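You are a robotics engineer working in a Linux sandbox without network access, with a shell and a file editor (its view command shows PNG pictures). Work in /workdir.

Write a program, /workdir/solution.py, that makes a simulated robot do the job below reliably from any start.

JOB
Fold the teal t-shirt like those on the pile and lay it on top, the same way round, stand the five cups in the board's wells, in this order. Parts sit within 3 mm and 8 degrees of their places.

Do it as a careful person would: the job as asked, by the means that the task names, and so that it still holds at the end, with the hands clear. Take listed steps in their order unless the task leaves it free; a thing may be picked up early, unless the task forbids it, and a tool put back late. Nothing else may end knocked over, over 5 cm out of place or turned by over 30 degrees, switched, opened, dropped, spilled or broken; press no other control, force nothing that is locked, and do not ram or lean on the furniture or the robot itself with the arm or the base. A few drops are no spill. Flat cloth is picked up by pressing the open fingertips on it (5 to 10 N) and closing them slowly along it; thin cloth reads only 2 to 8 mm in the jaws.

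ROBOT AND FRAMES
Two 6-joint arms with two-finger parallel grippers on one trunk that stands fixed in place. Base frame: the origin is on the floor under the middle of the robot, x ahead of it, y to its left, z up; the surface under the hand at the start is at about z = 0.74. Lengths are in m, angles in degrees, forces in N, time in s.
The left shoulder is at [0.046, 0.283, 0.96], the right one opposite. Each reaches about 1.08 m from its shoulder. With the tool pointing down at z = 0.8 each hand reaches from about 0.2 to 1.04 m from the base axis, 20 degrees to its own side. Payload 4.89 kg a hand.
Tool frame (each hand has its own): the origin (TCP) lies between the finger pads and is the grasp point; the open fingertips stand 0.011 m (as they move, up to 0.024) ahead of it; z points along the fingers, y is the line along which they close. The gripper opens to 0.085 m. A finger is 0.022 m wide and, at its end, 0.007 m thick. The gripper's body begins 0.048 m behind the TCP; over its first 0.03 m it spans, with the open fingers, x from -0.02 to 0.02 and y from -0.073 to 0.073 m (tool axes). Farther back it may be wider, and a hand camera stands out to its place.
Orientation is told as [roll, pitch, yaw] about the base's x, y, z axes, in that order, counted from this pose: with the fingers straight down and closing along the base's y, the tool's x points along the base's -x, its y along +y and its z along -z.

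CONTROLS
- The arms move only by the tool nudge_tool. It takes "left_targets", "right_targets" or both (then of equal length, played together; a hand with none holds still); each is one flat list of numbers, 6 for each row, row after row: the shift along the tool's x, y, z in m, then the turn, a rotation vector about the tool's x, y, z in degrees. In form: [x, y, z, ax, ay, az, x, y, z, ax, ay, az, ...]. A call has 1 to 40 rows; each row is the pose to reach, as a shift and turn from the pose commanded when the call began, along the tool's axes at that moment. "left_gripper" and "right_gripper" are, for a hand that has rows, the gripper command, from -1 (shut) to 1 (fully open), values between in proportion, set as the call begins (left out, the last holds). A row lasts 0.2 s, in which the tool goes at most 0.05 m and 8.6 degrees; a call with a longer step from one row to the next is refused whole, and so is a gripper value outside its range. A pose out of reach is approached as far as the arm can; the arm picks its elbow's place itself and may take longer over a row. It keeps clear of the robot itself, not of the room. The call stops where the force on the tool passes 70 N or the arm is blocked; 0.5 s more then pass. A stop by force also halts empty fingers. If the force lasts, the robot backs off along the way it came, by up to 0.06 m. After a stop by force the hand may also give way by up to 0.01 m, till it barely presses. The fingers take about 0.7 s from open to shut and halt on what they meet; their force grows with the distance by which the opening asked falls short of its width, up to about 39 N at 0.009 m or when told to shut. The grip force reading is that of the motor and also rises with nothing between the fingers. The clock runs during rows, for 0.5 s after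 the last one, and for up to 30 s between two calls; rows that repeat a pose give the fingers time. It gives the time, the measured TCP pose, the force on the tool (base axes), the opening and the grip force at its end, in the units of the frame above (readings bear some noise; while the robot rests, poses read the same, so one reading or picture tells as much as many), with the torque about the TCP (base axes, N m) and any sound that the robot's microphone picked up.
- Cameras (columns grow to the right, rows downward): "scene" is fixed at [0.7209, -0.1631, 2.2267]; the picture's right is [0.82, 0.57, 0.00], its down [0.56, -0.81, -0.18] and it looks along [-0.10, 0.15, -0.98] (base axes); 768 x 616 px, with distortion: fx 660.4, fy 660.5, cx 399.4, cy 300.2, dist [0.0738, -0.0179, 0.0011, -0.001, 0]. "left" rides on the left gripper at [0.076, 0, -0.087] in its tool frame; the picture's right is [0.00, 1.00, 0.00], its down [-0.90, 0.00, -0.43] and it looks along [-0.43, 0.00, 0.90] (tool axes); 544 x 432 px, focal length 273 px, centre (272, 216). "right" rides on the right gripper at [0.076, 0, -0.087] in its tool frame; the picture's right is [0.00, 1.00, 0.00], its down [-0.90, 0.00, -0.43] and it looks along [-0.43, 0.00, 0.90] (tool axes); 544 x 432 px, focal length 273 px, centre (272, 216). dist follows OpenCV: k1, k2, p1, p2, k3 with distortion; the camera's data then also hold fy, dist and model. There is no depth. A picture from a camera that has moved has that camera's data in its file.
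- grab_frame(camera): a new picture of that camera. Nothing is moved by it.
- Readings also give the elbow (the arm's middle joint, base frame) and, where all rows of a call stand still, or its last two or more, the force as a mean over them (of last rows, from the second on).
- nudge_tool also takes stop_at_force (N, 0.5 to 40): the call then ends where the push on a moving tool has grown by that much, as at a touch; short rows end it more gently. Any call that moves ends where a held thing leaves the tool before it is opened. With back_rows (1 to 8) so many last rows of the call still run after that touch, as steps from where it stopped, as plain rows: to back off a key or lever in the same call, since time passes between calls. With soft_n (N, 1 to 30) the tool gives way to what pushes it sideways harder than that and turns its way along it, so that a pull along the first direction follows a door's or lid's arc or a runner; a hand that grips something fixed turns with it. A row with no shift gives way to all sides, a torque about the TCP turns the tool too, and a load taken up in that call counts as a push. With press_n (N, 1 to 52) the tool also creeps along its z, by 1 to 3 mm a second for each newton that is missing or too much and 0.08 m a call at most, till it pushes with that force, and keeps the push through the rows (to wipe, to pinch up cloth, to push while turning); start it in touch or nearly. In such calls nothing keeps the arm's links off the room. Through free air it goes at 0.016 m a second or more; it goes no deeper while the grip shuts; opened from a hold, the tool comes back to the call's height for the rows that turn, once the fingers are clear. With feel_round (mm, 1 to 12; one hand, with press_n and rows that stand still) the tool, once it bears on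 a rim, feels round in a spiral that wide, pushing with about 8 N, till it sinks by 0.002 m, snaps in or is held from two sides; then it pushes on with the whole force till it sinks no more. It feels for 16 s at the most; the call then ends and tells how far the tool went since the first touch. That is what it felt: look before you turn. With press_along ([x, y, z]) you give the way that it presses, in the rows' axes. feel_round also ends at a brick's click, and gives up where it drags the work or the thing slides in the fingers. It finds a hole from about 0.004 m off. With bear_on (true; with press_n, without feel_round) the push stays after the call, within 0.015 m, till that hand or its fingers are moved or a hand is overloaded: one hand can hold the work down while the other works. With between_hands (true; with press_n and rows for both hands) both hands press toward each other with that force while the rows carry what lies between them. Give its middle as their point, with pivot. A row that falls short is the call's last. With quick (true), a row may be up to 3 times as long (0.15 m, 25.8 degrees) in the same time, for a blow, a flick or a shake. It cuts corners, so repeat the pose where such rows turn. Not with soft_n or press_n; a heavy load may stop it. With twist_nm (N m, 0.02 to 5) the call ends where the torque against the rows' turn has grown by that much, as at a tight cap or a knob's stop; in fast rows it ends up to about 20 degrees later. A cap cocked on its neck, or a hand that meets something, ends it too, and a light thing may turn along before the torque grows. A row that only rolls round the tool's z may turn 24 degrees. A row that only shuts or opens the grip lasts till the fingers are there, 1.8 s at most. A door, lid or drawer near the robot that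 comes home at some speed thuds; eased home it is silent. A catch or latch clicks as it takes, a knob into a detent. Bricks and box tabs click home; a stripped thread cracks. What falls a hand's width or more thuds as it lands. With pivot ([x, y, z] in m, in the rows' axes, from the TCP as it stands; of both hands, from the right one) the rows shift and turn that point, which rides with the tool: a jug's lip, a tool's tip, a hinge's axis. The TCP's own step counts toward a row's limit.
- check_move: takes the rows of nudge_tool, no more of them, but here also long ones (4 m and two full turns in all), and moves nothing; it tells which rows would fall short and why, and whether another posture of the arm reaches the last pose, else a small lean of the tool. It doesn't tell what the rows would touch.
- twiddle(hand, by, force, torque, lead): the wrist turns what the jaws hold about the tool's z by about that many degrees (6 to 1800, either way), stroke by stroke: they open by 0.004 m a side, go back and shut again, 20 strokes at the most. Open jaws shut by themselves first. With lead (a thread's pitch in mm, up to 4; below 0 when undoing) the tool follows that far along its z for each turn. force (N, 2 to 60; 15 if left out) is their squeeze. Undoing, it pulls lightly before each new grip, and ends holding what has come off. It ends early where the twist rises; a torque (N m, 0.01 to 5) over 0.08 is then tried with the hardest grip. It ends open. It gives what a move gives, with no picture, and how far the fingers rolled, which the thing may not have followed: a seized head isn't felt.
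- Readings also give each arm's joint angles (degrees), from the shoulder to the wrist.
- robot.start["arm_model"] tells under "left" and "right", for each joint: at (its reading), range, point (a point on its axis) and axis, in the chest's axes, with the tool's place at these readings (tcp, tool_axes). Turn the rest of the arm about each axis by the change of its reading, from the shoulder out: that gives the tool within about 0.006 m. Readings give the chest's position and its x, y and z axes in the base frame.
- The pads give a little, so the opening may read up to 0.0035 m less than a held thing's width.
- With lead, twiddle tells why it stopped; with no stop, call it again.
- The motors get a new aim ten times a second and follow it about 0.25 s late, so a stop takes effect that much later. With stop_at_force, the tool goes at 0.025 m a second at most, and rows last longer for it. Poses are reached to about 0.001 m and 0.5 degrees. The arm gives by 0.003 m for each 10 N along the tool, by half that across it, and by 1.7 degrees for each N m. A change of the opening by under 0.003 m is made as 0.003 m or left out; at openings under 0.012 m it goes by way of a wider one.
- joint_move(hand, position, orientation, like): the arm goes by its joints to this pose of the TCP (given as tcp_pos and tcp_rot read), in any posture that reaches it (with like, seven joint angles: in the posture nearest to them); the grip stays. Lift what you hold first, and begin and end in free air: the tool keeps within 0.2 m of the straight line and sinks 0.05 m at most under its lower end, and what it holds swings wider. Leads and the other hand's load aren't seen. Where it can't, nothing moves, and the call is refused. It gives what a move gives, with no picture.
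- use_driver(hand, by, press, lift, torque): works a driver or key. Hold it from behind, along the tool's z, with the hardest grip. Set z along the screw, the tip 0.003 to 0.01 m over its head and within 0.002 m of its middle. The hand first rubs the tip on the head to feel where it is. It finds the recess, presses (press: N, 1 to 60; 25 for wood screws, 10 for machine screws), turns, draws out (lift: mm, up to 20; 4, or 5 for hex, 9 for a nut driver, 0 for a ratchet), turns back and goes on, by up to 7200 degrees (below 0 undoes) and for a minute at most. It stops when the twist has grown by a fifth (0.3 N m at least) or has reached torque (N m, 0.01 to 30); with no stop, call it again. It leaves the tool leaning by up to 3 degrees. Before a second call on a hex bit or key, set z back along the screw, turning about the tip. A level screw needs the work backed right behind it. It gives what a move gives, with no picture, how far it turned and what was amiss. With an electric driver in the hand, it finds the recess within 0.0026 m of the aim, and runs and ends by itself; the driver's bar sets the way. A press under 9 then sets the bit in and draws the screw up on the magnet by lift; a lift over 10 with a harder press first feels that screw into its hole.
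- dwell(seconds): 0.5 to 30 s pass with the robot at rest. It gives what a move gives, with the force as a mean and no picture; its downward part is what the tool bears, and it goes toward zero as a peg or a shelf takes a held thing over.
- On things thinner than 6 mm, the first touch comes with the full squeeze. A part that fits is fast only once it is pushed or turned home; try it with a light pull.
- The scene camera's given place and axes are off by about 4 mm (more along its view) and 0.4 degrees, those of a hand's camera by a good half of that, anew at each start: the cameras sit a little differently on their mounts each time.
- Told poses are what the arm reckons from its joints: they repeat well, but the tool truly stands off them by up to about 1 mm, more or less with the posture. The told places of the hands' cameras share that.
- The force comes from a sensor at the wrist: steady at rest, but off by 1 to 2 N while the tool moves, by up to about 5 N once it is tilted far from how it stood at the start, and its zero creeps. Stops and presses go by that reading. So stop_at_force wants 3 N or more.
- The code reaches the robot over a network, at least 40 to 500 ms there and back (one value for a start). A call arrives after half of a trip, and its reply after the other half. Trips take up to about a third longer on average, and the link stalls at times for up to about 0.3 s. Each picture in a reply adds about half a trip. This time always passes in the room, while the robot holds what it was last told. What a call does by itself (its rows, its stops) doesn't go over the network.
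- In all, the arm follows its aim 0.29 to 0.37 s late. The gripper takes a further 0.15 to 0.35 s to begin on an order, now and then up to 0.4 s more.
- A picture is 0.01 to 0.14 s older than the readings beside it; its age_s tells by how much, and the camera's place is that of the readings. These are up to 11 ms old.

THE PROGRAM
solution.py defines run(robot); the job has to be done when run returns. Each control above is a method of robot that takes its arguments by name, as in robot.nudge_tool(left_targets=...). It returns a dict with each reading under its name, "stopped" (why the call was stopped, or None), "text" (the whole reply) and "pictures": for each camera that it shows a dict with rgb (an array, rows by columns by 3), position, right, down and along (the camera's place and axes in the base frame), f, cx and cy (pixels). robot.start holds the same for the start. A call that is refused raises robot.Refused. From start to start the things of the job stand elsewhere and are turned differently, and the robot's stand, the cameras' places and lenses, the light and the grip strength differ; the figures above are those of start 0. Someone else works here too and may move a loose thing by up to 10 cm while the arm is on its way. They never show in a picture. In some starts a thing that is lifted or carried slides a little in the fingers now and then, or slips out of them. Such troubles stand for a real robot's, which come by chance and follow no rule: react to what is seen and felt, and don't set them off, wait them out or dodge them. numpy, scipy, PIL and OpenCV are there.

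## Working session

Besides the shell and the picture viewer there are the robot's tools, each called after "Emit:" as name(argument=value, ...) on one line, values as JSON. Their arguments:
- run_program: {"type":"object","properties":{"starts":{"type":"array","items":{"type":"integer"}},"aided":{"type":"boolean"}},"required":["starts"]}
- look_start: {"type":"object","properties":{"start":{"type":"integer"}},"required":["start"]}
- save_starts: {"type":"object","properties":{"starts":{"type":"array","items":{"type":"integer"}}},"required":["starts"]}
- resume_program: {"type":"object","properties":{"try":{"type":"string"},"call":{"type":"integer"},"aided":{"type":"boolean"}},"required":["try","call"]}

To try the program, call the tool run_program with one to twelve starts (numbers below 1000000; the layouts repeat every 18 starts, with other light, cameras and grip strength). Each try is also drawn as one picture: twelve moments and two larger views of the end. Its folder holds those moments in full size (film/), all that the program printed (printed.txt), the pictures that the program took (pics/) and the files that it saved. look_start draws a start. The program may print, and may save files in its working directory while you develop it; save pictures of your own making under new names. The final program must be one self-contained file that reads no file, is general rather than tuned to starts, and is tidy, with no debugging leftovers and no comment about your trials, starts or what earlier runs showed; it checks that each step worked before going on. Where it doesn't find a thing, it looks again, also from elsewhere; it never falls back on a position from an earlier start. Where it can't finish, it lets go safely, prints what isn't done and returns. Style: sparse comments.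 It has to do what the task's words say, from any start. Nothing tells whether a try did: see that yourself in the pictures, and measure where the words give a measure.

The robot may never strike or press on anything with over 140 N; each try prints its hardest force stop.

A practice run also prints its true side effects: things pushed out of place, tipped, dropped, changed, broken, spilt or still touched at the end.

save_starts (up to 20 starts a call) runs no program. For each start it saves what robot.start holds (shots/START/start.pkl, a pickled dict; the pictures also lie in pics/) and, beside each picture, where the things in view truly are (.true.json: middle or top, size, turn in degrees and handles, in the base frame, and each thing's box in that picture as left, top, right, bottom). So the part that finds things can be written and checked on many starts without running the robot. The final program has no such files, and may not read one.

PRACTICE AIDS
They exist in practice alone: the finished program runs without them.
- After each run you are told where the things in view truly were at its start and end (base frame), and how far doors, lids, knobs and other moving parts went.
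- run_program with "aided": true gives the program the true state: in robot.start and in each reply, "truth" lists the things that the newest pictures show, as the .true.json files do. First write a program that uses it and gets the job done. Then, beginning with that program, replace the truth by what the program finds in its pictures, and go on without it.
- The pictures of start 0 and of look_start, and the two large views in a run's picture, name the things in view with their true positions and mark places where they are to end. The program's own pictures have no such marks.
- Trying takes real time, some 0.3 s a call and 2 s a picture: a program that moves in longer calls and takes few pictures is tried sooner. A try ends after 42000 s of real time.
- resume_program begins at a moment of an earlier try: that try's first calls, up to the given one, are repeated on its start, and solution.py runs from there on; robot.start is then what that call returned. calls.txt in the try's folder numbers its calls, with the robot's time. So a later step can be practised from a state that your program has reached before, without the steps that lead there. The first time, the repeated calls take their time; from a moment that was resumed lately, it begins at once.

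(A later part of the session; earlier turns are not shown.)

View /workdir/v/m.jpg

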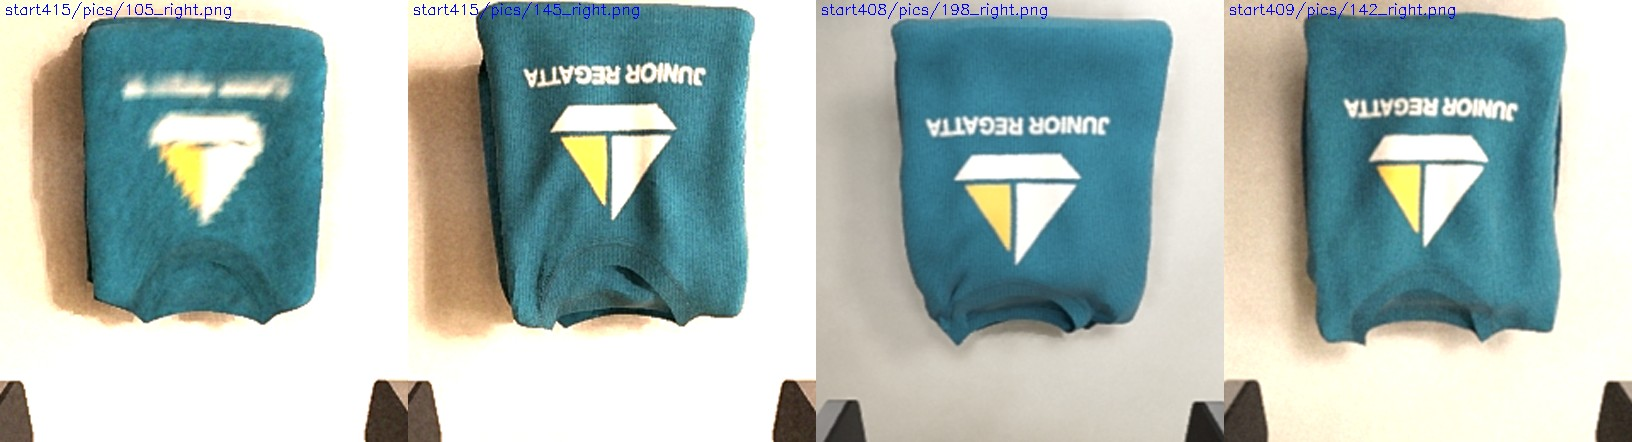

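```bash
cd /workdir && cmp solution.py runs/070_start423/solution.py && echo identical && grep -n -E 'note\(|truth|open\(|K_U' solution.py
```

```text
identical
```

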